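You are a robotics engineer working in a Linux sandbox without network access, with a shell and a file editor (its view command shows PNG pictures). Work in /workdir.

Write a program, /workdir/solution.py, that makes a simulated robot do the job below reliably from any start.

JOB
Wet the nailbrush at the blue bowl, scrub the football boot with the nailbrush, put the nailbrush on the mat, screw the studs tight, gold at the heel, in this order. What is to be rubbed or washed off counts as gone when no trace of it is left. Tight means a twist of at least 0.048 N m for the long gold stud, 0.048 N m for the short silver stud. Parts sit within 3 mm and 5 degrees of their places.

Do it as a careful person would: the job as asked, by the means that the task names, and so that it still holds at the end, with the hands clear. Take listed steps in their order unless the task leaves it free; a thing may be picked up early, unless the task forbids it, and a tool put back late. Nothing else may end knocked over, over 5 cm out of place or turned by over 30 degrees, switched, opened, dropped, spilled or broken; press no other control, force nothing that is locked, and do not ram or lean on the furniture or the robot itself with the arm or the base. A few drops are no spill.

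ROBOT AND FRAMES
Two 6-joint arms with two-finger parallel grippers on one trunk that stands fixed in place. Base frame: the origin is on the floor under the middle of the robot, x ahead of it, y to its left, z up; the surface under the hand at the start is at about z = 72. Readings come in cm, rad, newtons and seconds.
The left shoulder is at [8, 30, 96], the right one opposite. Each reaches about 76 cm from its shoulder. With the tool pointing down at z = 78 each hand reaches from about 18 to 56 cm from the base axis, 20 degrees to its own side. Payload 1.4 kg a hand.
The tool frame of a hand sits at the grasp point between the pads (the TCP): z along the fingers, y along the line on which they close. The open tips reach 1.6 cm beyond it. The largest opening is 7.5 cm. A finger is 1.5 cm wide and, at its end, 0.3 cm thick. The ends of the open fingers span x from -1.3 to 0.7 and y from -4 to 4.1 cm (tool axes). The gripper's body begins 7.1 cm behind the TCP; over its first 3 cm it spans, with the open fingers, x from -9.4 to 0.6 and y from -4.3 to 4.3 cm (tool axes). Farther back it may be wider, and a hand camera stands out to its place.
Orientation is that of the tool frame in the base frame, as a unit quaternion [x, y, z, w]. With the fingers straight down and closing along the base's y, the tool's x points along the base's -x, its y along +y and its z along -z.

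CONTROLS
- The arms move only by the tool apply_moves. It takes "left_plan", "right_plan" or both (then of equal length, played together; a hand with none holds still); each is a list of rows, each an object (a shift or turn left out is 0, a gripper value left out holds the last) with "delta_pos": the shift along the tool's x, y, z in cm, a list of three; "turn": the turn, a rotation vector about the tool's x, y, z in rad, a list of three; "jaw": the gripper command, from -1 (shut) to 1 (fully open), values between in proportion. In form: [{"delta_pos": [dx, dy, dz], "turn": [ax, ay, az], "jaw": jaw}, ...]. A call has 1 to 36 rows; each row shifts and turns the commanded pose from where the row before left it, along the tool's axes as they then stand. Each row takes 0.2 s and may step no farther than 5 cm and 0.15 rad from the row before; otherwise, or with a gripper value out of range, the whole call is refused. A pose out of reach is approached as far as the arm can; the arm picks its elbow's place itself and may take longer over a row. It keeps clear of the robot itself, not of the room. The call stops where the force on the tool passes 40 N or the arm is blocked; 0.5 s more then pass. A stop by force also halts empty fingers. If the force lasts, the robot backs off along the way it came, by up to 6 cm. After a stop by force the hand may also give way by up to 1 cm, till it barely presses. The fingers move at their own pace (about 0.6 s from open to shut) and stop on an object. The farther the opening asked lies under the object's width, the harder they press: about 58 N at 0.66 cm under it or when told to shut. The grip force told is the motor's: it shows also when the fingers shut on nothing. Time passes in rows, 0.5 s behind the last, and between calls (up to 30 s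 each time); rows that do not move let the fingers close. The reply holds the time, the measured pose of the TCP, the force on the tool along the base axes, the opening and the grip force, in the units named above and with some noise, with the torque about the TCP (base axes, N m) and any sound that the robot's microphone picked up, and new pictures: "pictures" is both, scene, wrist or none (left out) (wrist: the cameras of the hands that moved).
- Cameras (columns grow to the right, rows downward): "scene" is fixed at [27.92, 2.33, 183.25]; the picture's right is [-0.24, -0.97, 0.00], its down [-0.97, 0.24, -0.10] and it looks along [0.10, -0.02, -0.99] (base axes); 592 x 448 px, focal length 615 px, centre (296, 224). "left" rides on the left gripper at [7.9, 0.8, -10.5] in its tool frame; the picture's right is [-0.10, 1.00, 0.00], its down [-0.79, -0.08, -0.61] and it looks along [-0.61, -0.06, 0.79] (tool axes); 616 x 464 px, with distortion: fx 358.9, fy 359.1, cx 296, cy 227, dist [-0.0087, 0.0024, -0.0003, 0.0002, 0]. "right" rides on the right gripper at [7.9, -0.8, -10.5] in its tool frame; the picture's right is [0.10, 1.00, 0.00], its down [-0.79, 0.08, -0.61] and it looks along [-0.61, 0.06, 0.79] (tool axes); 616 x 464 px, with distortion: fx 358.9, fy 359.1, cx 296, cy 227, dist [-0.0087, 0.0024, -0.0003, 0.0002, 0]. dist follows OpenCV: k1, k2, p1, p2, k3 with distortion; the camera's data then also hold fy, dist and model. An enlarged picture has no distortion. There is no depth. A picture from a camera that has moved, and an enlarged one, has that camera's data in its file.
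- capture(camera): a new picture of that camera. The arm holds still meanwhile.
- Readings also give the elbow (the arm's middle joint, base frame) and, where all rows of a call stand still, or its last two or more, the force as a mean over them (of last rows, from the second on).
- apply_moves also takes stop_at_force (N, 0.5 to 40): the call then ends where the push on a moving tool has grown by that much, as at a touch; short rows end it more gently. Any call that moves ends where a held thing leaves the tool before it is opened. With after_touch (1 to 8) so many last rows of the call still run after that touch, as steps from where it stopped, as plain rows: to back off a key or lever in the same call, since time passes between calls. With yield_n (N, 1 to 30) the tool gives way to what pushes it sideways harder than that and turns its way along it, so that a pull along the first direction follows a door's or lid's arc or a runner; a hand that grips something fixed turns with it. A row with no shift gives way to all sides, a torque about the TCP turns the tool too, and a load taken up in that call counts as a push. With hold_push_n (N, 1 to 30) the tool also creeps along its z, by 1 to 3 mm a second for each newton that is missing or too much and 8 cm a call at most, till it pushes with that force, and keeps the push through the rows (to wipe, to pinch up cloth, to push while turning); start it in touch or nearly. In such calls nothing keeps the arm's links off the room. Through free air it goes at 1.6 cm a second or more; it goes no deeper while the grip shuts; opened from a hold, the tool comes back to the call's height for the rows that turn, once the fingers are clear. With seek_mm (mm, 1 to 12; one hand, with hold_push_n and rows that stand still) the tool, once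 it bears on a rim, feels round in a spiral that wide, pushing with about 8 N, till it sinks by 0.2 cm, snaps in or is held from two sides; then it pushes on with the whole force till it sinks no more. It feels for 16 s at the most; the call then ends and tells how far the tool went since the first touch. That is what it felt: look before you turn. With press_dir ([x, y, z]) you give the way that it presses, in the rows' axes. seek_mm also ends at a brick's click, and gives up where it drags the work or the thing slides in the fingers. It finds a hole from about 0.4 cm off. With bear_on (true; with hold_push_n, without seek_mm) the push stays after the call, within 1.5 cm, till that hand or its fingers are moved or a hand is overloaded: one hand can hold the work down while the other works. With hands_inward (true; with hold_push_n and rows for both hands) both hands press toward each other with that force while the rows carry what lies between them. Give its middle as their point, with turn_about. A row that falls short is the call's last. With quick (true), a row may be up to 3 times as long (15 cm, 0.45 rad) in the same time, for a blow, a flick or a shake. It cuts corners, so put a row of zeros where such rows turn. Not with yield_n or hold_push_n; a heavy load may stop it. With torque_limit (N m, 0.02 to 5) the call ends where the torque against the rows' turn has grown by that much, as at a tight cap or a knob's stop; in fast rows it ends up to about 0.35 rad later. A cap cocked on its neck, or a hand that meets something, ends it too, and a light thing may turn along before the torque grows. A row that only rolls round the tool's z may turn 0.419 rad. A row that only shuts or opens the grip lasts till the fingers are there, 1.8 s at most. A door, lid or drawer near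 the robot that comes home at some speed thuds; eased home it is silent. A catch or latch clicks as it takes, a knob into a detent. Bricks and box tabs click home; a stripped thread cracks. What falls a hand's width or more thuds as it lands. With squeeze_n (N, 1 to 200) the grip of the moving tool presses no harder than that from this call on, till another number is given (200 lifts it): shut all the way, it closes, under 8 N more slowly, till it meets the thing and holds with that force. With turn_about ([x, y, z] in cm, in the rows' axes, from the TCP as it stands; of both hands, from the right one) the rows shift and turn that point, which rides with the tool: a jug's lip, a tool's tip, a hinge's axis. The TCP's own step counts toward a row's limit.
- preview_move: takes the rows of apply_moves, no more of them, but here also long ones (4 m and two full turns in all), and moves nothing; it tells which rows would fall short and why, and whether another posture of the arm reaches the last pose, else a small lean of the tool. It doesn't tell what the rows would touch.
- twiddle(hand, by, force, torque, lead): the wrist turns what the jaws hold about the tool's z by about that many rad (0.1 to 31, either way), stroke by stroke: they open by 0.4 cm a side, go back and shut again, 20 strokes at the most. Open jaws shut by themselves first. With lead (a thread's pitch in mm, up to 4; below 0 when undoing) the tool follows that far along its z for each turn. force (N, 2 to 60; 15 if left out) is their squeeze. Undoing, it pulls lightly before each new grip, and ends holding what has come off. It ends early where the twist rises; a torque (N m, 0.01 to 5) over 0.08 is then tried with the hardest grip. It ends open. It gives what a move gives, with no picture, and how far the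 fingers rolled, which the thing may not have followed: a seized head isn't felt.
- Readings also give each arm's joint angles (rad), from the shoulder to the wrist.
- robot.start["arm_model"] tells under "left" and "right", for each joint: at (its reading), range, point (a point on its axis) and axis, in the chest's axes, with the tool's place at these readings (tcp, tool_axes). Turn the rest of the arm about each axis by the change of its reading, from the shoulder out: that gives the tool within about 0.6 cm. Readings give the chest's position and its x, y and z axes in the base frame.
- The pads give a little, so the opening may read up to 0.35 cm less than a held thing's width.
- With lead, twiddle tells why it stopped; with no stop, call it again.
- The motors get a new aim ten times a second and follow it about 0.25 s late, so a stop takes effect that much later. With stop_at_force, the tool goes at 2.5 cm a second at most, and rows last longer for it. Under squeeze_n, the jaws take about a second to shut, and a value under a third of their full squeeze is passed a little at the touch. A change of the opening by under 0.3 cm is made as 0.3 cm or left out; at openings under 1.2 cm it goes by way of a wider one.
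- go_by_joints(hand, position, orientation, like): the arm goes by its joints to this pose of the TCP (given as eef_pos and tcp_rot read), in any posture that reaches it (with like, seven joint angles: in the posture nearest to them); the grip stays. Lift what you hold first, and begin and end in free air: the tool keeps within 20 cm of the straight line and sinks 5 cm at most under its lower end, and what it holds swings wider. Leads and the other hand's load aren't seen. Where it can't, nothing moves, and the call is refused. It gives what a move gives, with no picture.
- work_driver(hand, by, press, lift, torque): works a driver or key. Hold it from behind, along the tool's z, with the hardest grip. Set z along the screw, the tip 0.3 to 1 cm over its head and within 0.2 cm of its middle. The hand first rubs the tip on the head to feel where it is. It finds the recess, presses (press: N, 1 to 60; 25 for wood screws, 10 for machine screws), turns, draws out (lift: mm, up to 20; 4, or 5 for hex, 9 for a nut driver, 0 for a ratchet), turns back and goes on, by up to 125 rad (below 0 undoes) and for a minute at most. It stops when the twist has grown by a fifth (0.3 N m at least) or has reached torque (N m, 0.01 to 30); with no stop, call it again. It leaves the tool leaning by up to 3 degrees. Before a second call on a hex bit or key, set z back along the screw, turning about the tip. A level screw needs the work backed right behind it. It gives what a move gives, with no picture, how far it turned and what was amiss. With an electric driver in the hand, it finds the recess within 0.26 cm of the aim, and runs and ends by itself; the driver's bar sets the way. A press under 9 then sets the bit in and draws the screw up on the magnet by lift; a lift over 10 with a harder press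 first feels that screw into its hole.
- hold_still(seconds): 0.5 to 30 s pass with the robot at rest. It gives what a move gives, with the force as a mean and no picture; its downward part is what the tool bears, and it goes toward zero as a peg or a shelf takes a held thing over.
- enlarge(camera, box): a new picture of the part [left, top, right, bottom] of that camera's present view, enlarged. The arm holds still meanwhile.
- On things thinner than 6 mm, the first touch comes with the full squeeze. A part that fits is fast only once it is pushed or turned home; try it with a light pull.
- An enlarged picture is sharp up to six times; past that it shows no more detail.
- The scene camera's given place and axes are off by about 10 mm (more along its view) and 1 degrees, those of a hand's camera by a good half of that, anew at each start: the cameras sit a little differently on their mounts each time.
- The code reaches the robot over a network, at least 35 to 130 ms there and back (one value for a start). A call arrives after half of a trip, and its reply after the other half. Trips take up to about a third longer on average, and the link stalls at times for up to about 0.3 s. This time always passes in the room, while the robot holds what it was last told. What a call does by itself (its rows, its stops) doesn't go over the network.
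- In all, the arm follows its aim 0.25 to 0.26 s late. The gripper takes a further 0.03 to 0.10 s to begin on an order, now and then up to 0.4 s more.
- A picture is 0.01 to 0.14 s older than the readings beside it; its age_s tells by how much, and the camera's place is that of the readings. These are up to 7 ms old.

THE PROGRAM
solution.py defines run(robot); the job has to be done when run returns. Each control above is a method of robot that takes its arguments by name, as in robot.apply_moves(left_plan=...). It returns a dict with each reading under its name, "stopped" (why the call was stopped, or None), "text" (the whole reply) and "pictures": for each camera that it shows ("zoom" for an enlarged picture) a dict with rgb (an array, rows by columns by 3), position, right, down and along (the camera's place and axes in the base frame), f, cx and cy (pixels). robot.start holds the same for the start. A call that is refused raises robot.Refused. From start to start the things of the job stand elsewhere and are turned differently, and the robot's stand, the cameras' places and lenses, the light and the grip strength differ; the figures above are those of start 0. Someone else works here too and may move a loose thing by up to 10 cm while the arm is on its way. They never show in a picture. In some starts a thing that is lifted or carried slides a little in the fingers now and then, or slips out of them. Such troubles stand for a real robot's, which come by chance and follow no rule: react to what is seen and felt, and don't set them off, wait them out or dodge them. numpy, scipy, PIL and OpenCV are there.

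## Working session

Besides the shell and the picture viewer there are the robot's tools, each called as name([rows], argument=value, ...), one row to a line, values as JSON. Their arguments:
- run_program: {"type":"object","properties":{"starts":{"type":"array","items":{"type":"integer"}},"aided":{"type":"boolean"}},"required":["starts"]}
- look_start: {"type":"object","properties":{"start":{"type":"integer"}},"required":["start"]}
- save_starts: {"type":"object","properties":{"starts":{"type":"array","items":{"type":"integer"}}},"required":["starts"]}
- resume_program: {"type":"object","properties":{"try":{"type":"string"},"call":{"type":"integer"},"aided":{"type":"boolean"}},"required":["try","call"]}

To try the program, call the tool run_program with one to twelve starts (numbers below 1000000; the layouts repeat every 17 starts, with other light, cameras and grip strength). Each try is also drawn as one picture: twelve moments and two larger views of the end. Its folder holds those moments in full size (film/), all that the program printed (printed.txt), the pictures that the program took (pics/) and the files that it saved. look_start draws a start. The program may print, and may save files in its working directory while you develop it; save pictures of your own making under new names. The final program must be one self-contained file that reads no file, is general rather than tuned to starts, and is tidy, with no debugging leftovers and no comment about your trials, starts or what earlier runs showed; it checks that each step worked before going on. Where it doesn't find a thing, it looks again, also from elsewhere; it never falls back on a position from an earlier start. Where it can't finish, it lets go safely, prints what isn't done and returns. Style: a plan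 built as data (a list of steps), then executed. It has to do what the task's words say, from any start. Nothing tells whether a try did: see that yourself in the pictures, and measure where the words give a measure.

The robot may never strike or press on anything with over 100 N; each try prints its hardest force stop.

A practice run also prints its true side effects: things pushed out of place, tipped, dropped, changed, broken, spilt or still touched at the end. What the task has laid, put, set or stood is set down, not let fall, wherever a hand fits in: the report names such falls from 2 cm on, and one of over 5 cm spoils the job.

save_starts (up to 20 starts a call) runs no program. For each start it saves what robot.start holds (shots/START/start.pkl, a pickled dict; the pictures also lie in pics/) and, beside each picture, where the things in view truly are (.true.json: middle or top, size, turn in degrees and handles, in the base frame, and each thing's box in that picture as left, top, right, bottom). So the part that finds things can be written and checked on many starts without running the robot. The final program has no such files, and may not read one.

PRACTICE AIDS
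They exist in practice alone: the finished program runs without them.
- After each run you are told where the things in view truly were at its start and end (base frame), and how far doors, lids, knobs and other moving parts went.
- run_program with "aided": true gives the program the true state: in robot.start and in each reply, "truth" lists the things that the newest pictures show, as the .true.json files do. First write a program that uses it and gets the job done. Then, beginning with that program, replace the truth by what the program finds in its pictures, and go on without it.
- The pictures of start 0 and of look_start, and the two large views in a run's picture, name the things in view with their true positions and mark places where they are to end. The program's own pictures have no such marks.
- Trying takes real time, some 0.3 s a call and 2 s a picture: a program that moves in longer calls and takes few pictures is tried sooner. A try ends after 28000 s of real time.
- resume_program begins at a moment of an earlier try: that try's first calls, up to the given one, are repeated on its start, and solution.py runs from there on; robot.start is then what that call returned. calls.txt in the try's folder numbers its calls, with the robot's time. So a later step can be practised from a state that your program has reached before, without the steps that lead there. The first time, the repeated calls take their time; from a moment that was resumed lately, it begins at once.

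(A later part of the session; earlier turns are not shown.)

View /workdir/v/a.png

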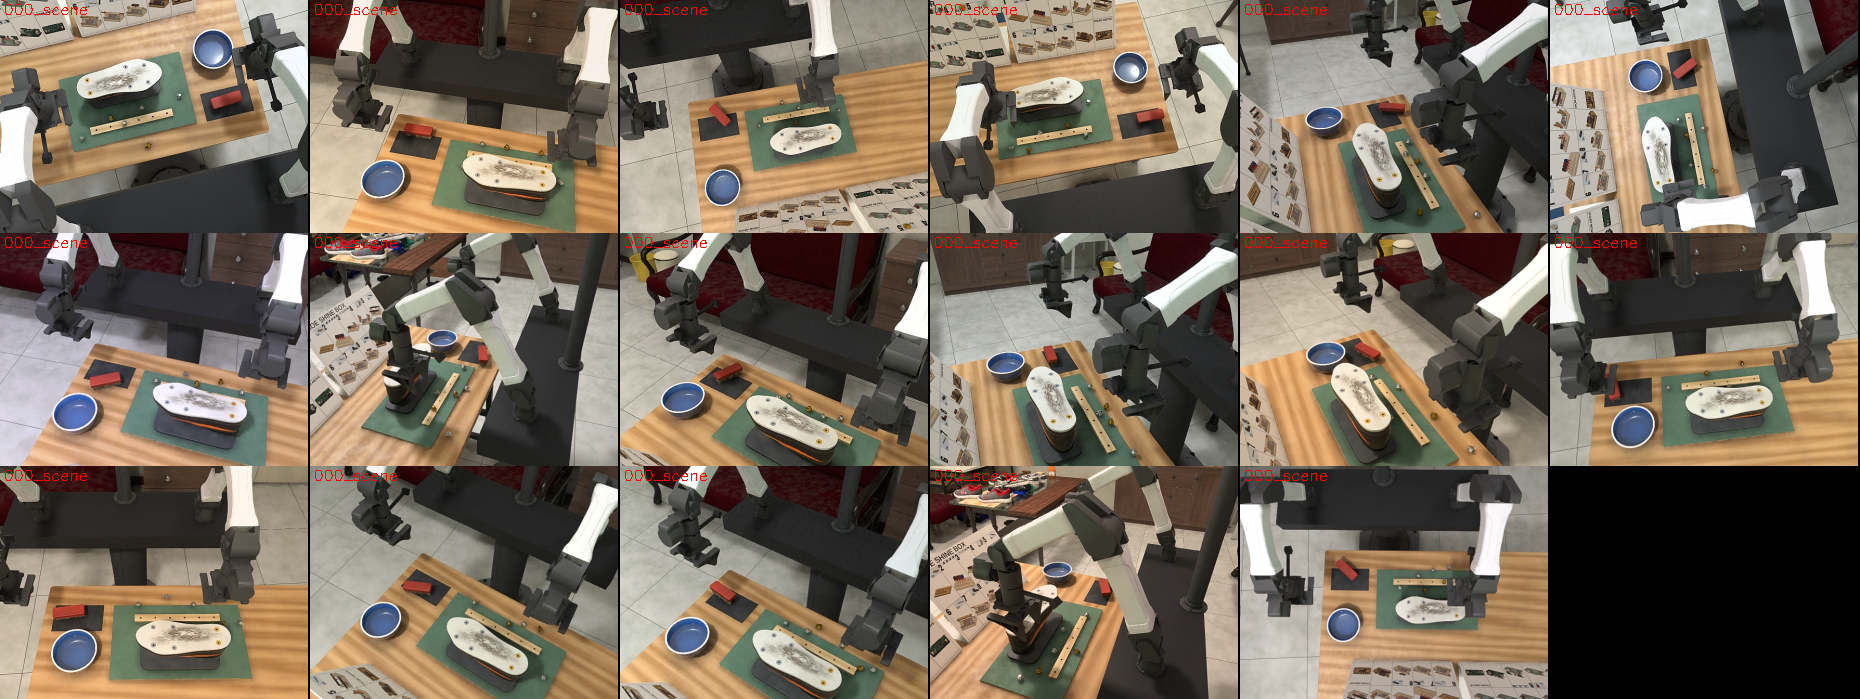

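```bash
cd /workdir; ls; wc -l src/*.py; cat src/p1_core.py src/p2_arm.py
```

```text
layouts.pkl
pics
runs
sheet.py
shots
solution.py
src
start0
v
    9 src/dev.py
   90 src/exp.py
   38 src/kin0.py
   33 src/lib0.py
   34 src/off.py
  194 src/p1_core.py
  220 src/p2_arm.py
  130 src/p3_boot.py
  263 src/p4_stud.py
  144 src/p5_space.py
   56 src/p6_fit.py
 1211 total
import copy
import heapq
import itertools

import cv2
import numpy as np
from scipy import ndimage
from scipy.optimize import least_squares
from scipy.spatial.transform import Rotation

UP = np.array([0.0, 0.0, 1.0])
DEG = np.pi / 180


class Trouble(Exception):
    """A step could not be done."""


# ---------------------------------------------------------------- geometry

def unit(v):
    v = np.asarray(v, float)
    return v / np.linalg.norm(v, axis=-1, keepdims=True)


def wrap(angle, period=2 * np.pi):
    return (angle + period / 2) % period - period / 2


def spin(axis, angle):
    """Rotation matrices about one unit axis, for one angle or an array of them."""
    x, y, z = axis
    k = np.array([[0, -z, y], [z, 0, -x], [-y, x, 0]], float)
    a = np.asarray(angle, float)[..., None, None]
    return np.eye(3) + np.sin(a) * k + (1 - np.cos(a)) * (k @ k)


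def from_vector(v):
    return Rotation.from_rotvec(v).as_matrix()


def to_vector(R):
    return Rotation.from_matrix(R).as_rotvec()


def attitude(yaw, lean):
    """Tool axes with a level closing line; lean > 0 points the fingers toward yaw, camera underneath."""
    return spin(UP, yaw) @ spin((0, -1, 0), lean) @ np.diag([-1.0, 1.0, -1.0])


def heading(v):
    return np.arctan2(v[..., 1], v[..., 0])


def level(yaw):
    yaw = np.asarray(yaw, float)
    return np.stack([np.cos(yaw), np.sin(yaw), 0 * yaw], -1)


def between(a, b, step=4.0, turn=0.13, about=(0, 0, 0)):
    """Poses after a up to b; the tool point `about` goes in a straight line."""
    (p0, R0), (p1, R1) = a, b
    s0, s1 = p0 + R0 @ about, p1 + R1 @ about
    v = to_vector(R0.T @ R1)
    n = max(1, int(np.ceil(max(np.linalg.norm(s1 - s0) / step, np.linalg.norm(v) / turn))))
    t = np.arange(1, n + 1)[:, None] / n
    R = R0 @ from_vector(t * v)
    return list(zip(s0 + t * (s1 - s0) - R @ about, R))


def stack(poses):
    return np.array([p for p, _ in poses]), np.array([R for _, R in poses])


# ---------------------------------------------------------------- cameras

class View:
    """A picture with the pose and lens of its camera."""

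    def __init__(self, picture, pose=None):
        self.rgb = picture["rgb"]
        self.focal = np.array([picture["f"], picture.get("fy", picture["f"])])
        self.centre = np.array([picture["cx"], picture["cy"]])
        self.dist = np.array(picture.get("dist", np.zeros(5)), float)
        u, _, vt = np.linalg.svd(np.array([picture[k] for k in ("right", "down", "along")], float).T)
        self.p, self.R = pose or (np.array(picture["position"], float), u @ vt)
        self.size = np.array(self.rgb.shape[1::-1])

    def _bend(self, xy):
        r2 = np.minimum((xy ** 2).sum(-1, keepdims=True), 2.0)
        return 1 + self.dist[0] * r2 + self.dist[1] * r2 ** 2

    def pixels(self, points):
        d = (np.asarray(points, float) - self.p) @ self.R
        xy = d[..., :2] / np.maximum(d[..., 2:], 0.1)
        return xy * self._bend(xy) * self.focal + self.centre

    def slopes(self, pixels):
        xy = (np.asarray(pixels, float) - self.centre) / self.focal
        return xy / self._bend(xy)

    def rays(self, pixels):
        xy = self.slopes(pixels)
        return unit(np.concatenate([xy, np.ones_like(xy[..., :1])], -1)) @ self.R.T

    def on_plane(self, pixels, z):
        d = self.rays(pixels)
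        return self.p + d * (z - self.p[2]) / np.minimum(d[..., 2:], -1e-3)

    def inside(self, pixels, border=0):
        return ((pixels >= border) & (pixels <= self.size - 1 - border)).all(-1)

    def scale(self, point):
        """Pixels per cm at a point."""
        return self.focal[0] / ((point - self.p) @ self.R[:, 2])


# ---------------------------------------------------------------- arm kinematics

class Chain:
    """Nominal kinematics: a swivel, three parallel joints and a two-axis wrist."""

    def __init__(self, model, chest):
        self.index = [i for i, (lo, hi) in enumerate(model["range"]) if hi > lo]
        self.home = np.array(model["at"])[self.index]
        self.range = np.array(model["range"])[self.index]
        self.points = np.array(model["point"])[self.index] + chest
        self.axes = unit(np.array(model["axis"])[self.index])
        self.tcp = np.array(model["tcp"]) + chest
        u, _, vt = np.linalg.svd(np.array(model["tool_axes"]).T)
        self.tool = u @ vt
        P, A = self.points, self.axes
        self.wrist = P[4] + A[4] * ((P[5] - P[4]) @ A[4])
        self.out = np.cross(A[1], UP)

    def forward(self, q):
        """TCP, tool axes, joint points and joint axes; q may hold many postures."""
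        q = np.asarray(q, float)
        R, t = np.eye(3), np.zeros(3)
        points, axes = [], []
        for i, (point, axis) in enumerate(zip(self.points, self.axes)):
            place = R @ point + t
            R = R @ spin(axis, q[..., i] - self.home[i])
            t = place - R @ point
            points.append(place + 0 * t)
            axes.append(R @ axis)
        return R @ self.tcp + t, R @ self.tool, np.stack(points, -2), np.stack(axes, -2)

    def jacobian(self, q, about=(0, 0, 0)):
        p, R, points, axes = self.forward(q)
        return np.vstack([np.cross(axes, p + R @ about - points).T, axes.T])

    def inverse(self, p, R):
        """Joint angles with the elbow up; NaN where the pose is out of reach."""
        P, A = self.points, self.axes

        def flat(v):
            return v @ self.out + 1j * v[..., 2]

        def swept(axis, a, b):
            return np.arctan2(np.cross(a, b) @ axis, (a * b).sum(-1) - (a @ axis) * (b @ axis))

        wrist = p + R @ (self.tool.T @ (self.wrist - self.tcp))
        swivel = swept(A[0], self.wrist - P[0], wrist - P[0])
        back = spin(A[0], -swivel)
        rest = back @ R @ self.tool.T
        roll_axis = rest @ A[5]
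        side = np.cross(A[4], A[5]) @ A[1]
        yaw = (np.arcsin(np.clip(roll_axis @ A[1], -1, 1)) - np.arcsin(A[5] @ A[1])) * np.sign(side)
        yawed = spin(A[4], yaw)
        pitch = swept(A[1], yawed @ A[5], roll_axis)
        pitched = spin(A[1], pitch)
        roll = swept(A[5], A[4], np.swapaxes(pitched @ yawed, -1, -2) @ rest @ A[4])
        wrist = (back @ (wrist - P[0])[..., None])[..., 0] + P[0]
        span = flat(wrist - pitched @ (self.wrist - P[3]) - P[1])
        upper, fore = flat(P[2] - P[1]), flat(P[3] - P[2])
        cosine = (abs(span) ** 2 - abs(upper) ** 2 - abs(fore) ** 2) / (2 * abs(upper) * abs(fore))
        fold = np.where(abs(cosine) < 1, np.arccos(np.clip(cosine, -1, 1)), np.nan)
        elbow = fold + np.angle(fore / upper)
        shoulder = np.angle((upper + fore * np.exp(-1j * elbow)) * np.conj(span))
        return self.home + np.stack([swivel, shoulder, elbow, wrap(pitch - shoulder - elbow), yaw, roll], -1)

    def margin(self, q):
        """How far (rad) a posture is from the joints' ends and from the stretched elbow."""
        P = self.points
        straight = self.home[2] - np.arccos(unit(P[2] - P[1]) @ unit(P[3] - P[2]))
        room = np.minimum(q - self.range[:, 0], self.range[:, 1] - q) - [0, 0, 0, 0, 0.15, 0]
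        return np.nan_to_num(np.minimum(room.min(-1), (q[..., 2] - straight - 0.2) / 2), nan=-1.0)

    def shoulder_load(self, q):
        """Rough gravity torque (N m) at the shoulder."""
        _, _, P, A = self.forward(q)
        lever = ((P - P[..., 1:2, :]) * np.cross(A[..., 1:2, :], UP)).sum(-1)
        return 0.098 * (1.1 * lever[..., 2] + 0.5 * lever[..., 3] + 1.4 * lever[..., 5])


# ---------------------------------------------------------------- one soft arm with its camera

TIP = np.array([0.55, 0.0, 1.5])          # fingertip corner that the hand camera sees, tool frame
TIP_HALF = 0.13                           # from the pad to the middle of that corner
FULL_OPENING = 7.5
BACKLASH = np.array([0.17, 0.06, 0.04, 0.04, 0.1, 0.08]) * DEG
STICKING = np.array([2.2, 3.0, 3.0, 3.0, 2.5, 2.5]) * 1e-3
# Unknowns of the calibration: joint zeros, foot shift, camera shift, camera turn, sag, backlash.
SPREAD = np.r_[[0.04] * 6, [1.5] * 3, [0.8] * 3, [0.012] * 3, 0.0005, [0.0008] * 6]


class Arm:
    """Moves the true fingertips through true poses, in spite of friction and wrong joint zeros."""

    def __init__(self, robot, side):
        self.robot, self.side = robot, side
        start = robot.start
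        self.chain = Chain(start["arm_model"][side], np.array(start["chest position"]))
        self.base = self.chain.points[0]
        self.error = np.zeros(len(SPREAD))
        self.friction = np.array([[5.0, 2.4, 18.0, 13.0, 11.0, 11.0], [5.0, 2.2, 14.0, 13.0, 11.0, 11.0]]) * 1e-3
        self.sense = np.zeros(6)
        self.sightings = []
        self.tips = None
        self.jaw = 1.0
        self.q = self.chain.home
        self._read(start)
        self.aim = self.q.copy()
        view = View(start["pictures"][side])
        p, R = self.chain.forward(self.q)[:2]
        self.mount = R.T @ (view.p - p), R.T @ view.R
        self.lens = view
        self.brightest = np.zeros(view.rgb.shape[:2], np.uint8)

    # -- model

    def _read(self, reply):
        self.reply = reply
        q = np.array(reply[self.side + "_joint angles"])[self.chain.index]
        J = self.chain.jacobian(q)[:3]
        miss = np.array(reply[self.side + "_eef_pos"]) - self.chain.forward(q)[0]
        q = q + J.T @ np.linalg.solve(J @ J.T + 500 * np.eye(3), miss)
        self.moved, self.q = q - self.q, q
        self.opening = reply[self.side + "_opening"]
        self.force = np.array(reply.get(self.side + "_mean force", reply[self.side + "_contact_force"]))
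        return reply

    def _bias(self, q, sense, error):
        bias = error[:6] - (BACKLASH + error[16:]) * sense + 0 * q
        bias[..., 1] += error[15] * (self.chain.shoulder_load(q) - 8)
        return bias

    def pose_at(self, q, sense=0.0, error=None):
        error = self.error if error is None else error
        p, R = self.chain.forward(q + self._bias(q, sense, error))[:2]
        return p + error[6:9], R

    def pose(self):
        return self.pose_at(self.q, self.sense)

    def joints(self, p, R):
        """Motor angles that put the true tool at a pose (backlash aside)."""
        q = self.chain.inverse(p - self.error[6:9], R)
        return q - self._bias(q, 0.0, self.error)

    def camera(self, pose=None, error=None):
        """Pose of the hand camera for a pose of the tool; in the tool's own frame without one."""
        error = self.error if error is None else error
        p, R = pose or (np.zeros(3), np.eye(3))
        return p + R @ (self.mount[0] + error[9:12]), R @ self.mount[1] @ from_vector(error[12:15])

    def calibrate(self):
        """Fit the arm's and the camera's errors to all landmarks seen so far and to the fingertips."""
        seen = self.sightings[-24:] + self.sightings[:-24][:12]
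        q, sense = np.array([s[0] for s in seen]), np.array([s[1] for s in seen])

        def slopes(points, p, R):
            d = (points - p) @ R
            return (d[:, :2] / d[:, 2:]).ravel()

        whiten = []
        for (_, _, points, _, noise), p, R in zip(seen, *self.camera(self.pose_at(q, sense))):
            here = slopes(points, p, R)
            play = [slopes(points, p + d, R) - here for d in 0.035 * np.eye(3)]
            play += [slopes(points, p, from_vector(d) @ R) - here for d in 0.0015 * np.eye(3)]
            spread = np.array(play).T @ np.array(play) + noise ** 2 * np.eye(len(here))
            whiten.append(np.linalg.inv(np.linalg.cholesky(spread)))
        tips = TIP + np.outer([-1, 1], [0, FULL_OPENING / 2 + TIP_HALF, 0])

        def misfit(x):
            error = x * SPREAD
            cameras = zip(*self.camera(self.pose_at(q, sense, error), error))
            parts = [w @ (slopes(s[2], *c) - s[3].ravel()) for w, s, c in zip(whiten, seen, cameras)]
            if self.tips is not None:
                parts.append((slopes(tips, *self.camera(None, error)) - self.tips.ravel()) / 0.0005)
            return np.concatenate(parts + [x])

        fit = least_squares(misfit, self.error / SPREAD, loss="soft_l1", f_scale=2.5, max_nfev=15)
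        self.error = fit.x * SPREAD
        return float(np.sqrt(np.mean(fit.fun ** 2)))

    # -- pictures

    def view(self, picture):
        return View(picture, self.camera(self.pose()))

    def look(self):
        return self.view(self.robot.capture(camera=self.side)["pictures"][self.side])

    def zoom(self, point, width):
        """An enlarged picture about `width` cm wide around a point."""
        self.lens.p, self.lens.R = self.camera(self.pose())
        size = self.lens.size
        half = size / 2 * np.clip(width * self.lens.scale(point) / size[0], 1 / 6, 1.0)
        middle = np.clip(self.lens.pixels(point), half, size - half)
        box = [float(v) for v in np.r_[middle - half, middle + half]]
        return self.view(self.robot.enlarge(camera=self.side, box=box)["pictures"]["zoom"])

    # -- motion

    def _drag(self, q, sense):
        """How far the aim has to lead each joint to keep it moving."""
        drag = np.where(sense < 0, self.friction[0], self.friction[1]) * sense
        drag[..., 1] *= np.maximum(self.chain.shoulder_load(q), 3.0)
        return drag

    def _rows(self, aims, jaws):
        rows, last = [], self.chain.forward(self.aim)[:2]
        for pose, jaw in zip(zip(*self.chain.forward(np.array(aims))[:2]), jaws):
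            for p, R in between(last, pose, 4.9, 0.148):
                rows.append({"delta_pos": (last[1].T @ (p - last[0])).tolist(),
                             "turn": to_vector(last[1].T @ R).tolist(), "jaw": float(jaw)})
                last = p, R
        return rows

    def send(self, aims, jaws=None, **options):
        """Play motor aims, one to a row; True if they ran to the end."""
        jaws = [self.jaw] * len(aims) if jaws is None else jaws
        rows = self._rows(aims, jaws)
        self.aim, self.jaw = np.array(aims[-1]), jaws[-1]
        for first in range(0, len(rows), 36):
            reply = self._read(self.robot.apply_moves(**{self.side + "_plan": rows[first:first + 36]}, **options))
            if reply["stopped"]:
                self.aim = self.q + 0.5 * self._drag(self.q, self.sense)
                return False
        ahead = (self.aim - self.q) / (0.6 * self._drag(self.q, np.ones(6)))
        self.sense = np.where(abs(self.moved) > 0.001, np.clip(ahead, -1, 1), self.sense)
        return True

    def aims(self, path):
        """Motor aims that lead the joints through a row of postures."""
        if not (self.chain.margin(path) > -0.02).all():
            raise Trouble(f"the {self.side} arm cannot reach there")
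        lash = BACKLASH + self.error[16:]
        sense, last, aims = self.sense, self.q - lash * self.sense, []
        for q in path:
            sense = np.clip(sense + (q - last) / 0.002, -1, 1)
            aims.append(q + lash * sense + self._drag(q, sense))
            last = q
        return list(np.clip(aims, self.chain.range[:, 0] + 0.003, self.chain.range[:, 1] - 0.003))

    def follow(self, poses, rest=1, jaws=None, **options):
        aims = self.aims(self.joints(*stack(poses)))
        return self.send(aims + aims[-1:] * rest, jaws and list(jaws) + jaws[-1:] * rest, **options)

    def line(self, pose, step=4.0, turn=0.13, about=(0, 0, 0), **options):
        return self.follow(between(self.pose(), pose, step, turn, about), **options)

    def set_opening(self, width, rest=2, **options):
        self.jaw = float(np.clip(2 * width / FULL_OPENING - 1, -1, 1))
        return self.send([self.aim] * rest, **options)

    def resync(self):
        """Make the robot's aim and the one kept here the same again; in free air only."""
        p, R = self.chain.forward(self.aim)[:2]
        like = np.zeros(7)
        like[self.chain.index] = self.aim
        self._read(self.robot.go_by_joints(hand=self.side, position=p.tolist(), like=like.tolist(),
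                                           orientation=Rotation.from_matrix(R).as_quat().tolist()))

    def nudge(self, miss, about, weight):
        """A small correction by as few joints as will do, since each of them sticks and slips."""
        A, b = weight @ self.chain.jacobian(self.q, about), weight @ miss
        best = (b @ b * 0.8, np.zeros(6))
        doubt = STICKING + 0.5 * BACKLASH
        for used in itertools.product((False, True), repeat=6):
            used, step = np.array(used), np.zeros(6)
            if used.any():
                B = A[:, used]
                step[used] = np.linalg.solve(B.T @ B + 2 * np.eye(used.sum()), B.T @ b)
                cost = ((A @ step - b) ** 2).sum() + 0.3 * ((B * doubt[used]) ** 2).sum()
                best = min(best, (cost, step), key=lambda c: c[0])
        step = best[1]
        if not step.any():
            return False
        sense = np.where(step != 0, np.sign(step), self.sense)
        lead = self._drag(self.q, sense)
        stuck = (sense * (self.aim - self.q) > 0.6 * abs(lead)) & (abs(self.moved) < 0.0007)
        lead = np.where(stuck, sense * np.maximum(abs(lead), abs(self.aim - self.q)), lead)
        step = step + (BACKLASH + self.error[16:]) * (sense - self.sense)
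        self.send([self.q + np.where(step != 0, step + lead, 0.2 * lead)] * 2)
        return True

    def relax(self, rest=1, **options):
        """Take the lead off the joints, so that they do not creep on."""
        return self.send([self.q + 0.2 * self._drag(self.q, self.sense)] * rest, **options)

    def settle(self, pose, about=(0, 0, 0), within=(0.1, 0.1, 0.1), axes=np.eye(3), tries=6):
        """Bring the tool point `about` to its place in a pose, within tolerances along the given axes."""
        weight = np.zeros((6, 6))
        weight[:3, :3], weight[3:, 3:] = (axes * (0.1 / np.array(within))).T, np.diag([2.5, 2.5, 2.0])
        for attempt in range(tries + 1):
            p, R = self.pose()
            miss = np.r_[pose[0] - p + (pose[1] - R) @ about, to_vector(pose[1] @ R.T)]
            if abs(weight @ miss).max() < 0.1:
                return True
            if attempt == tries or not self.nudge(miss, about, weight):
                return False
```

```bash
cd /workdir; cat src/p3_boot.py src/p4_stud.py
```

```text
# ---------------------------------------------------------------- the boot on its board

# Sizes of the workpiece, from the middle of the sole; y runs toward the heel.
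SOCKETS = np.array([[2.01, 9.57, 0], [-2.07, 9.57, 0], [3.32, -2.88, 0],
                    [-2.94, -2.88, 0], [2.50, -8.55, 0], [-2.97, -8.55, 0]])
RACK, BOARD, TABLE = -12.6, -13.5, -14.4
RACK_HOLES = np.array([[-12.5, y, RACK] for y in np.arange(-12.5, 13, 5)])


def dark_spots(view):
    """Middles of small black holes in a light surface."""
    value = cv2.GaussianBlur(view.rgb.astype(np.float32), (0, 0), 0.6).max(2)
    light = cv2.morphologyEx(value, cv2.MORPH_CLOSE, cv2.getStructuringElement(cv2.MORPH_ELLIPSE, (25, 25)))
    _, labels, stats, _ = cv2.connectedComponentsWithStats(((value < 0.45 * light) & (light > 110)).astype(np.uint8))
    spots = []
    for i, (x, y, w, h, area) in enumerate(stats):
        if not (4 <= area <= 400 and view.inside(np.array([[x, y], [x + w, y + h]]), 5).all()):
            continue
        box = np.s_[y - 4:y + h + 4, x - 4:x + w + 4]
        blob = (labels[box] == i).astype(np.uint8)
        near, far = cv2.dilate(blob, np.ones((5, 5))), cv2.dilate(blob, np.ones((7, 7)))
        rim = value[box][far > near]
        if rim.min() > 90 and rim.std() < 0.13 * rim.mean():
            weight = np.clip((0.9 - value[box] / np.median(rim)) / 0.5, 0, 1) * near
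            spots.append(np.array(ndimage.center_of_mass(weight)[::-1]) + (x - 4, y - 4))
    return np.array(spots).reshape(-1, 2)


def camera_fit(view, points, slopes):
    """Camera pose that fits landmarks best, and the largest miss in pixels."""
    def miss(x):
        d = (points - view.p - x[:3]) @ (from_vector(x[3:]) @ view.R)
        return np.r_[(d[:, :2] / d[:, 2:] - slopes).ravel() * view.focal[0], x[:3] * 0.03, x[3:]]

    fit = least_squares(miss, np.zeros(6), method="lm")
    return (view.p + fit.x[:3], from_vector(fit.x[3:]) @ view.R), abs(fit.fun[:-6]).max()


def match_pattern(pattern, found, fits):
    """Lay a flat pattern on found points; `fits(factor, shift)` says which layings are allowed."""
    model, spots = pattern @ [1, 1j], found @ [1, 1j]
    best = (np.inf, None)
    for (i, j), (a, b) in itertools.product(itertools.combinations(range(len(model)), 2),
                                            itertools.permutations(range(len(spots)), 2)):
        factor = (spots[a] - spots[b]) / (model[i] - model[j])
        laid = spots[a] + factor * (model - model[i])
        if fits(factor, (laid - model).mean()):
            gaps = abs(laid[:, None] - spots)
            cost = np.minimum(gaps.min(1), 0.9).sum()
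            if cost < best[0]:
                best = cost, np.where(gaps.min(1) < 0.9, gaps.argmin(1), -1)
    return best[1]


def finger_tips(arm):
    """Both open fingertips in the hand camera; the fingers are what stayed dark in every picture."""
    fine = cv2.resize(arm.brightest.astype(np.float32), None, fx=4, fy=4, interpolation=cv2.INTER_CUBIC)
    arm.lens.p, arm.lens.R = arm.camera()
    middle = 4 * arm.lens.pixels(TIP)[0]
    tips = []
    for side in (-1, 1):
        u, v = (4 * arm.lens.pixels(TIP + [0, side * FULL_OPENING / 2, 0])).astype(int)
        part = fine[v - 160:v + 280]
        labels = cv2.connectedComponents((part < (np.percentile(part[:, u - 200:u + 200], 70) + 50) / 2).astype(np.uint8))[1]
        root = labels[-1, u - 200:u + 200]
        if not root.any():
            return None
        rows, columns = np.nonzero(labels == np.bincount(root[root > 0]).argmax())
        height = np.where(side * (columns - middle) > 0, rows + side * 0.25 * columns, np.inf)
        top = height < height.min() + 12
        if not (150 < top.sum() < 520 and rows[top].min() > 0):
            return None
        tips.append((np.array([columns[top].mean(), rows[top].mean() + v - 160]) + 0.5) / 4 - 0.5)
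    return arm.lens.slopes(np.array(tips))


class Boot:
    """The boot, sole up, with the board and the stud rack that it is mounted with."""

    def __init__(self, middle, yaw):
        self.p, self.R, self.yaw = np.array(middle, float), spin(UP, yaw), yaw
        self.sockets = self.world(SOCKETS)
        self.holes = self.world(RACK_HOLES)
        self.free = [True] * len(SOCKETS)

    def world(self, points):
        return self.p + np.asarray(points, float) @ self.R.T

    def local(self, points):
        return (points - self.p) @ self.R

    def sight(self, arm, view):
        """Note the sockets and rack holes in a wrist picture as landmarks for the arm's calibration."""
        spots = dark_spots(view)
        if len(spots) < 4:
            return False
        slopes, sockets = view.slopes(spots), self.sockets[self.free]
        marks = np.vstack([sockets, self.holes])
        guess = View.__new__(View)
        guess.__dict__.update(view.__dict__)
        if len(arm.sightings) < 3:
            size = np.linalg.norm(self.p - view.p)
            near = np.argsort(np.linalg.norm(spots - view.pixels(self.p), axis=1))[:16]
            pairs = match_pattern(view.slopes(view.pixels(sockets)) * size, slopes[near] * size,
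                                  lambda factor, shift: abs(factor - 1) < 0.22 and abs(shift) < 7)
            if pairs is None or (pairs >= 0).sum() < 5:
                return False
            (guess.p, guess.R), miss = camera_fit(view, sockets[pairs >= 0], slopes[near][pairs[pairs >= 0]])
            if miss > 1.0:
                return False
        gaps = np.linalg.norm(guess.pixels(marks)[:, None] - spots, axis=2)
        used = np.nonzero(gaps.min(1) < 13)[0]
        while len(used) >= 4:
            seen = slopes[gaps.argmin(1)[used]]
            (guess.p, guess.R), miss = camera_fit(view, marks[used], seen)
            if miss < 0.7:
                arm.sightings.append((arm.q, arm.sense, marks[used], seen, 0.15 / view.focal[0]))
                return True
            used = np.delete(used, np.linalg.norm(guess.slopes(guess.pixels(marks[used])) - seen, axis=1).argmax())
        return False


def viewpoint(arm, target, yaw, lean, distance, row):
    """Tool pose from which the hand camera has a target at mid-width in a given picture row."""
    R = attitude(yaw, lean)
    place, axes = arm.camera()
    ray = axes @ unit([0, (row - arm.lens.centre[1]) / arm.lens.focal[1], 1])
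    return target - R @ (place + distance * ray), R


# ---------------------------------------------------------------- a stud and its outline

FLATS = 1.7                               # across the flats
CORNER = FLATS / np.sqrt(3)
HEX = np.array([0, 0.05, 0.8, 0.9])        # heights of the underside, the flats' two ends and the cone's foot
HEX_RADII = np.array([0.94, CORNER, CORNER, 0.88])
PIN, PIN_RADIUS = 0.5, 0.245
CONES = {"gold": np.array([0.8, 0.36, 1.9, 0.21]),      # foot radius, tip radius, height, rounding
         "silver": np.array([0.8, 0.4, 1.5, 0.19])}
WASHER = (0.29, 0.754)                     # radii of a socket's hole and rim
HEX_NORMALS = level((np.arange(6) + 0.5) * np.pi / 3)


def hidden(points, eye, solid):
    """Which points a convex solid (plane normals, offsets) hides from the eye."""
    normals, offsets = solid
    outside, rate = points @ normals.T - offsets, (eye - points) @ normals.T
    t = -outside / np.where(abs(rate) < 1e-9, 1e-9, rate)
    return np.where(rate < 0, t, 0).max(1).clip(0) < np.where(rate >= 0, t, 1).min(1).clip(None, 1)


class Body:
    """A rigid thing of known shape; `score` tells how well its edges were last seen."""

    CENTRE = np.zeros(3)

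    def __init__(self, p, R):
        self.p, self.R, self.score = np.array(p, float), R, 0.0

    @property
    def axis(self):
        return self.R[:, 2]

    @property
    def middle(self):
        return self.p + self.R @ self.CENTRE

    @property
    def tilt(self):
        return np.arccos(np.clip(self.axis[2], -1, 1))

    def placed(self, p, R):
        twin = copy.copy(self)
        twin.p, twin.R = p, R
        return twin

    def carried(self, pose):
        return self.placed(pose[0] + pose[1] @ self.p, pose[1] @ self.R)

    def seen_from(self, pose):
        return self.placed((self.p - pose[0]) @ pose[1], pose[1].T @ self.R)


class Rings(Body):
    """Circles round one axis."""

    def __init__(self, p, radii):
        super().__init__(p, np.eye(3))
        self.radii = radii

    def edges(self, eye):
        around = level(np.arange(48) * np.pi / 24) @ self.R.T
        along = np.cross(self.axis, around)
        length = np.linalg.norm(np.cross(along, unit(eye - self.p)), axis=1) * np.pi / 24
        return (np.vstack([self.p + around * r for r in self.radii]), np.vstack([along] * len(self.radii)),
                np.concatenate([length * r for r in self.radii]))


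class Stud(Body):
    """p is the middle of the hexagon's underside, z runs up the cone, x to a corner."""

    CENTRE = np.array([0, 0, 0.425])

    def __init__(self, kind, p, R):
        super().__init__(p, R)
        self.kind = kind

    @property
    def tip(self):
        return self.p - PIN * self.axis

    def solid(self):
        normals = np.vstack([HEX_NORMALS, UP, -UP]) @ self.R.T
        return normals, normals @ self.p + np.r_[[FLATS / 2] * 6, CONES[self.kind][2], 0] + 0.05

    def hull(self):
        _, tip, height, rounding = CONES[self.kind]
        ring = level(np.arange(12) * np.pi / 6)
        return self.p + np.vstack([ring[::2] * CORNER, ring[::2] * CORNER + HEX[2] * UP, ring * PIN_RADIUS - PIN * UP,
                                   ring * (tip + rounding) + (height - 0.06) * UP]) @ self.R.T

    def edges(self, eye, count=6):
        """Points, directions and lengths of the edges that show from a viewpoint."""
        foot, tip, height, rounding = CONES[self.kind]
        eye = (eye - self.p) @ self.R
        t = ((np.arange(count) + 0.5) / count)[:, None]
        parts = []

        def segment(a, b, worth=1.0):
            parts.append((a + (0.08 + 0.84 * t) * (b - a), np.tile(unit(b - a), (count, 1)),
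                          np.full(count, worth * np.linalg.norm(b - a) / count)))

        def arc(points, around, radius, keep, worth=1.0):
            parts.append((points[keep], np.cross(UP, around)[keep],
                          np.full(keep.sum(), worth * 2 * np.pi * radius / len(around))))

        corners = level(np.arange(7) * np.pi / 3)
        rings = [corners * radius + z * UP for radius, z in zip(HEX_RADII, HEX)]
        facing = [np.full(6, eye[2] < 0)]
        for low, high in zip(rings, rings[1:]):
            facing.append((np.cross(low[1:] - low[:-1], (high - low)[:-1]) * (eye - low[:-1])).sum(1) > 0)
        facing.append(np.full(6, eye[2] > HEX[3]))
        for i in range(6):
            if facing[2][i] or facing[2][i - 1]:
                segment(rings[1][i], rings[2][i])
            for k, ring in enumerate(rings):
                if facing[k][i] or facing[k + 1][i]:
                    segment(ring[i], ring[i + 1], 0.5 if facing[k][i] and facing[k + 1][i] and k != 2 else 1.0)

        slope = np.arctan2(foot - tip - rounding, height - rounding - HEX[3])
        bend = tip * np.array([1, 0, 0]) + (height - rounding) * UP
        around = level((np.arange(5 * count) + 0.5) * 2 * np.pi / (5 * count))
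        ray = unit(eye - HEX[3] * UP)
        away, side = np.hypot(*ray[:2]) + 1e-9, heading(ray)
        cosine = -np.tan(slope) * ray[2] / away
        for sign in (-1, 1):
            if abs(cosine) < 1:
                out = level(side + sign * np.arccos(cosine))
                segment(out * foot + HEX[3] * UP,
                        out * (tip + rounding * np.cos(slope)) + (bend[2] + rounding * np.sin(slope)) * UP)
            out = level(side + sign * np.pi / 2) * PIN_RADIUS
            segment(out, out - (PIN - 0.06) * UP)
        rise = np.arctan(-(around @ ray) / (ray[2] + 1e-9))[:, None]
        arc(around * (tip + rounding * np.cos(rise)) + UP * (bend[2] + rounding * np.sin(rise)),
            around, tip + rounding, rise[:, 0] > slope)
        arc(around * foot + HEX[3] * UP, around, foot, (around @ ray) * np.cos(slope) + ray[2] * np.sin(slope) > 0.1, 0.5)
        arc(around * (PIN_RADIUS - 0.03) - (PIN - 0.02) * UP, around, PIN_RADIUS, (around @ ray) * ray[2] > 0.05)

        points, along, length = (np.concatenate(x) for x in zip(*parts))
        sides = around[::max(1, count // 3)] * np.cos(slope) + UP * np.sin(slope)
        body = (np.vstack([HEX_NORMALS, UP, -UP]), np.r_[[FLATS / 2] * 6, HEX[2], -HEX[1]] - 0.02)
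        cone = (np.vstack([sides, UP, -UP]),
                np.r_[[foot * np.cos(slope) + HEX[3] * np.sin(slope)] * len(sides), height - 0.06, -HEX[2]] - 0.05)
        keep = ~hidden(points, eye, body) & ~hidden(points, eye, cone)
        length = length * np.linalg.norm(np.cross(along, ray), axis=1)
        return self.p + points[keep] @ self.R.T, along[keep] @ self.R.T, length[keep]


class Sketch:
    """A close picture prepared for finding edges near a point; `solids` may hide parts of it."""

    def __init__(self, view, point, solids=()):
        self.view, self.solids = view, solids
        self.scale = view.scale(point)
        self.tone = np.log(view.rgb.astype(np.float32) + 14)
        self.blurred = {}

    def image(self, blur):
        if blur not in self.blurred:
            self.blurred[blur] = cv2.GaussianBlur(self.tone, (0, 0), max(0.7, blur * self.scale))
        return self.blurred[blur]

    def visible(self, points):
        keep = self.view.inside(self.view.pixels(points), 3)
        for solid in self.solids:
            keep &= ~hidden(points, self.view.p, solid)
        return keep

    def offsets(self, points, along, reach):
        """Across each edge: its direction, how far the nearest clear edge lies, and how clear that is."""
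        across = unit(np.cross(points - self.view.p, along))
        s = np.linspace(-1.2, 1.2, 25) * reach
        strip = points[:, None, None] + s[:, None, None] * across[:, None, None] \
            + np.array([-0.05, 0, 0.05])[:, None] * along[:, None, None]
        at = self.view.pixels(strip).reshape(len(points), -1, 2).astype(np.float32)
        tone = cv2.remap(self.image(reach / 10), at[..., 0], at[..., 1], cv2.INTER_LINEAR, borderMode=cv2.BORDER_REPLICATE)
        tone = tone.reshape(len(points), 25, 3, 3)
        jump = np.linalg.norm((tone[:, 4:] - tone[:, :-4]).mean(2), axis=2)
        peak = (jump[:, 1:-1] >= jump[:, :-2]) & (jump[:, 1:-1] >= jump[:, 2:])
        clear = jump[:, 1:-1] / (jump[:, 1:-1] + 0.2) * peak
        i = (clear * np.exp(-0.8 * (s[3:-3] / reach) ** 2)).argmax(1)
        rows = np.arange(len(points))
        a, b, c = (jump[rows, i + k] for k in range(3))
        fine = np.clip(0.5 * (a - c) / np.minimum(a - 2 * b + c, -1e-6), -0.5, 0.5)
        return across, s[3:-3][i] + fine * (s[1] - s[0]), clear[rows, i]


def refine(guess, sketches, reaches=(0.25, 0.25, 0.15, 0.15, 0.08, 0.08, 0.05, 0.05), loose=(0.3, 0.3)):
    """Move a body's model onto the edges in the pictures; `loose` is the doubt (cm, rad) of the guess."""
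    body = guess.placed(guess.p, guess.R)
    prior = np.repeat(1 / np.square(loose), 3)
    for reach in reaches:
        H = np.diag(prior)
        g = prior * np.r_[guess.middle - body.middle, to_vector(guess.R @ body.R.T)]
        support = total = 0.0
        for sketch in sketches:
            points, along, length = body.edges(sketch.view.p)
            keep = sketch.visible(points)
            if keep.sum() > 5:
                across, offset, clear = sketch.offsets(points[keep], along[keep], reach)
                fit = length[keep] * clear / (1 + (offset / (0.35 * reach)) ** 2)
                J = np.hstack([across, np.cross(points[keep] - body.middle, across)])
                weight = fit * 60 / reach ** 2
                H, g = H + (J.T * weight) @ J, g + (J.T * weight) @ offset
                support, total = support + fit.sum(), total + length[keep].sum()
        step = np.linalg.solve(H, g)
        middle, body.R = body.middle + step[:3], from_vector(step[3:]) @ body.R
        body.p = middle - body.R @ body.CENTRE
    body.score = support / (total + 2.0)
    return body


def search(guess, sketches, shifts=(0,), tilts=(0,), loose=(0.5, 0.2), reach=0.12):
    """The best of many fits, begun at shifts (cm) across the view and at tilts (rad) toward the camera."""
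    across = sketches[0].view.R
    starts = []
    for right, down, tilt in itertools.product(shifts[::2], shifts, tilts):
        R = spin(across[:, 0], tilt) @ guess.R
        starts.append(guess.placed(guess.middle + across @ [right, down, 0] - R @ guess.CENTRE, R))
    rough = sorted((refine(s, sketches, (reach, reach, 0.06), loose) for s in starts), key=lambda s: -s.score)
    return max((refine(s, sketches, (0.06, 0.05, 0.05, 0.04, 0.04), loose) for s in rough[:3]), key=lambda s: s.score)


def resting_poses(kind):
    """The ways in which a stud can lie on level ground, at every heading."""
    on_cone = 109 if kind == "gold" else 120
    for tilt, roll, span in ((0, 0, 60), (180, 0, 60), (35, 0, 360), (42, 30, 360), (90, 30, 360),
                             (on_cone, 30, 360), (on_cone + 7, 0, 360)):
        for yaw in np.arange(0, span, 15):
            stud = Stud(kind, np.zeros(3), spin(UP, yaw * DEG) @ spin((0, 1, 0), tilt * DEG) @ spin(UP, roll * DEG))
            stud.p = -stud.middle * [1, 1, 0] - stud.hull()[:, 2].min() * UP
            yield stud


def recognise(sketch, guesses, span=0.9, keep=8):
    """The guesses that fit a picture best, each slid across the view by up to `span` cm."""
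    view, grid = sketch.view, 16.0
    shrink = grid / sketch.scale
    tone = cv2.resize(sketch.image(0.025), None, fx=shrink * 2, fy=shrink * 2, interpolation=cv2.INTER_AREA)
    gx, gy = cv2.Sobel(tone, -1, 1, 0) / 4, cv2.Sobel(tone, -1, 0, 1) / 4
    maps, reach = [], int(span * grid)
    for angle in np.arange(12) * np.pi / 12:
        across = np.linalg.norm(gy * np.cos(angle) - gx * np.sin(angle), axis=2)
        along = np.linalg.norm(gx * np.cos(angle) + gy * np.sin(angle), axis=2)
        clear = np.clip(across - 1.5 * along, 0, None)
        clear = cv2.dilate(cv2.blur(clear / (clear + 0.15), (3, 3)), np.ones((3, 3)))
        maps.append(np.pad(cv2.resize(clear, None, fx=0.5, fy=0.5, interpolation=cv2.INTER_AREA), reach))
    windows = np.lib.stride_tricks.sliding_window_view(np.array(maps), (2 * reach + 1,) * 2, (1, 2))
    found = []
    for stud in guesses:
        points, along, length = stud.edges(view.p, 4)
        at = view.pixels(points)
        bins = np.round(heading(view.pixels(points + 0.05 * along) - at) * 12 / np.pi).astype(int) % 12
        u, v = np.clip(np.round((at + 0.5) * shrink - 0.5).astype(int), 0, np.array(windows.shape[2:0:-1]) - 1).T
        length = length * sketch.visible(points)
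        score = np.tensordot(length, windows[bins, v, u], 1) / (length.sum() + 4)
        row, column = np.unravel_index(score.argmax(), score.shape)
        moved = stud.placed(stud.p + view.R[:, :2] @ [column - reach, row - reach] / grid, stud.R)
        moved.score = score.max()
        found.append(moved)
    return sorted(found, key=lambda s: -s.score)[:keep]
```

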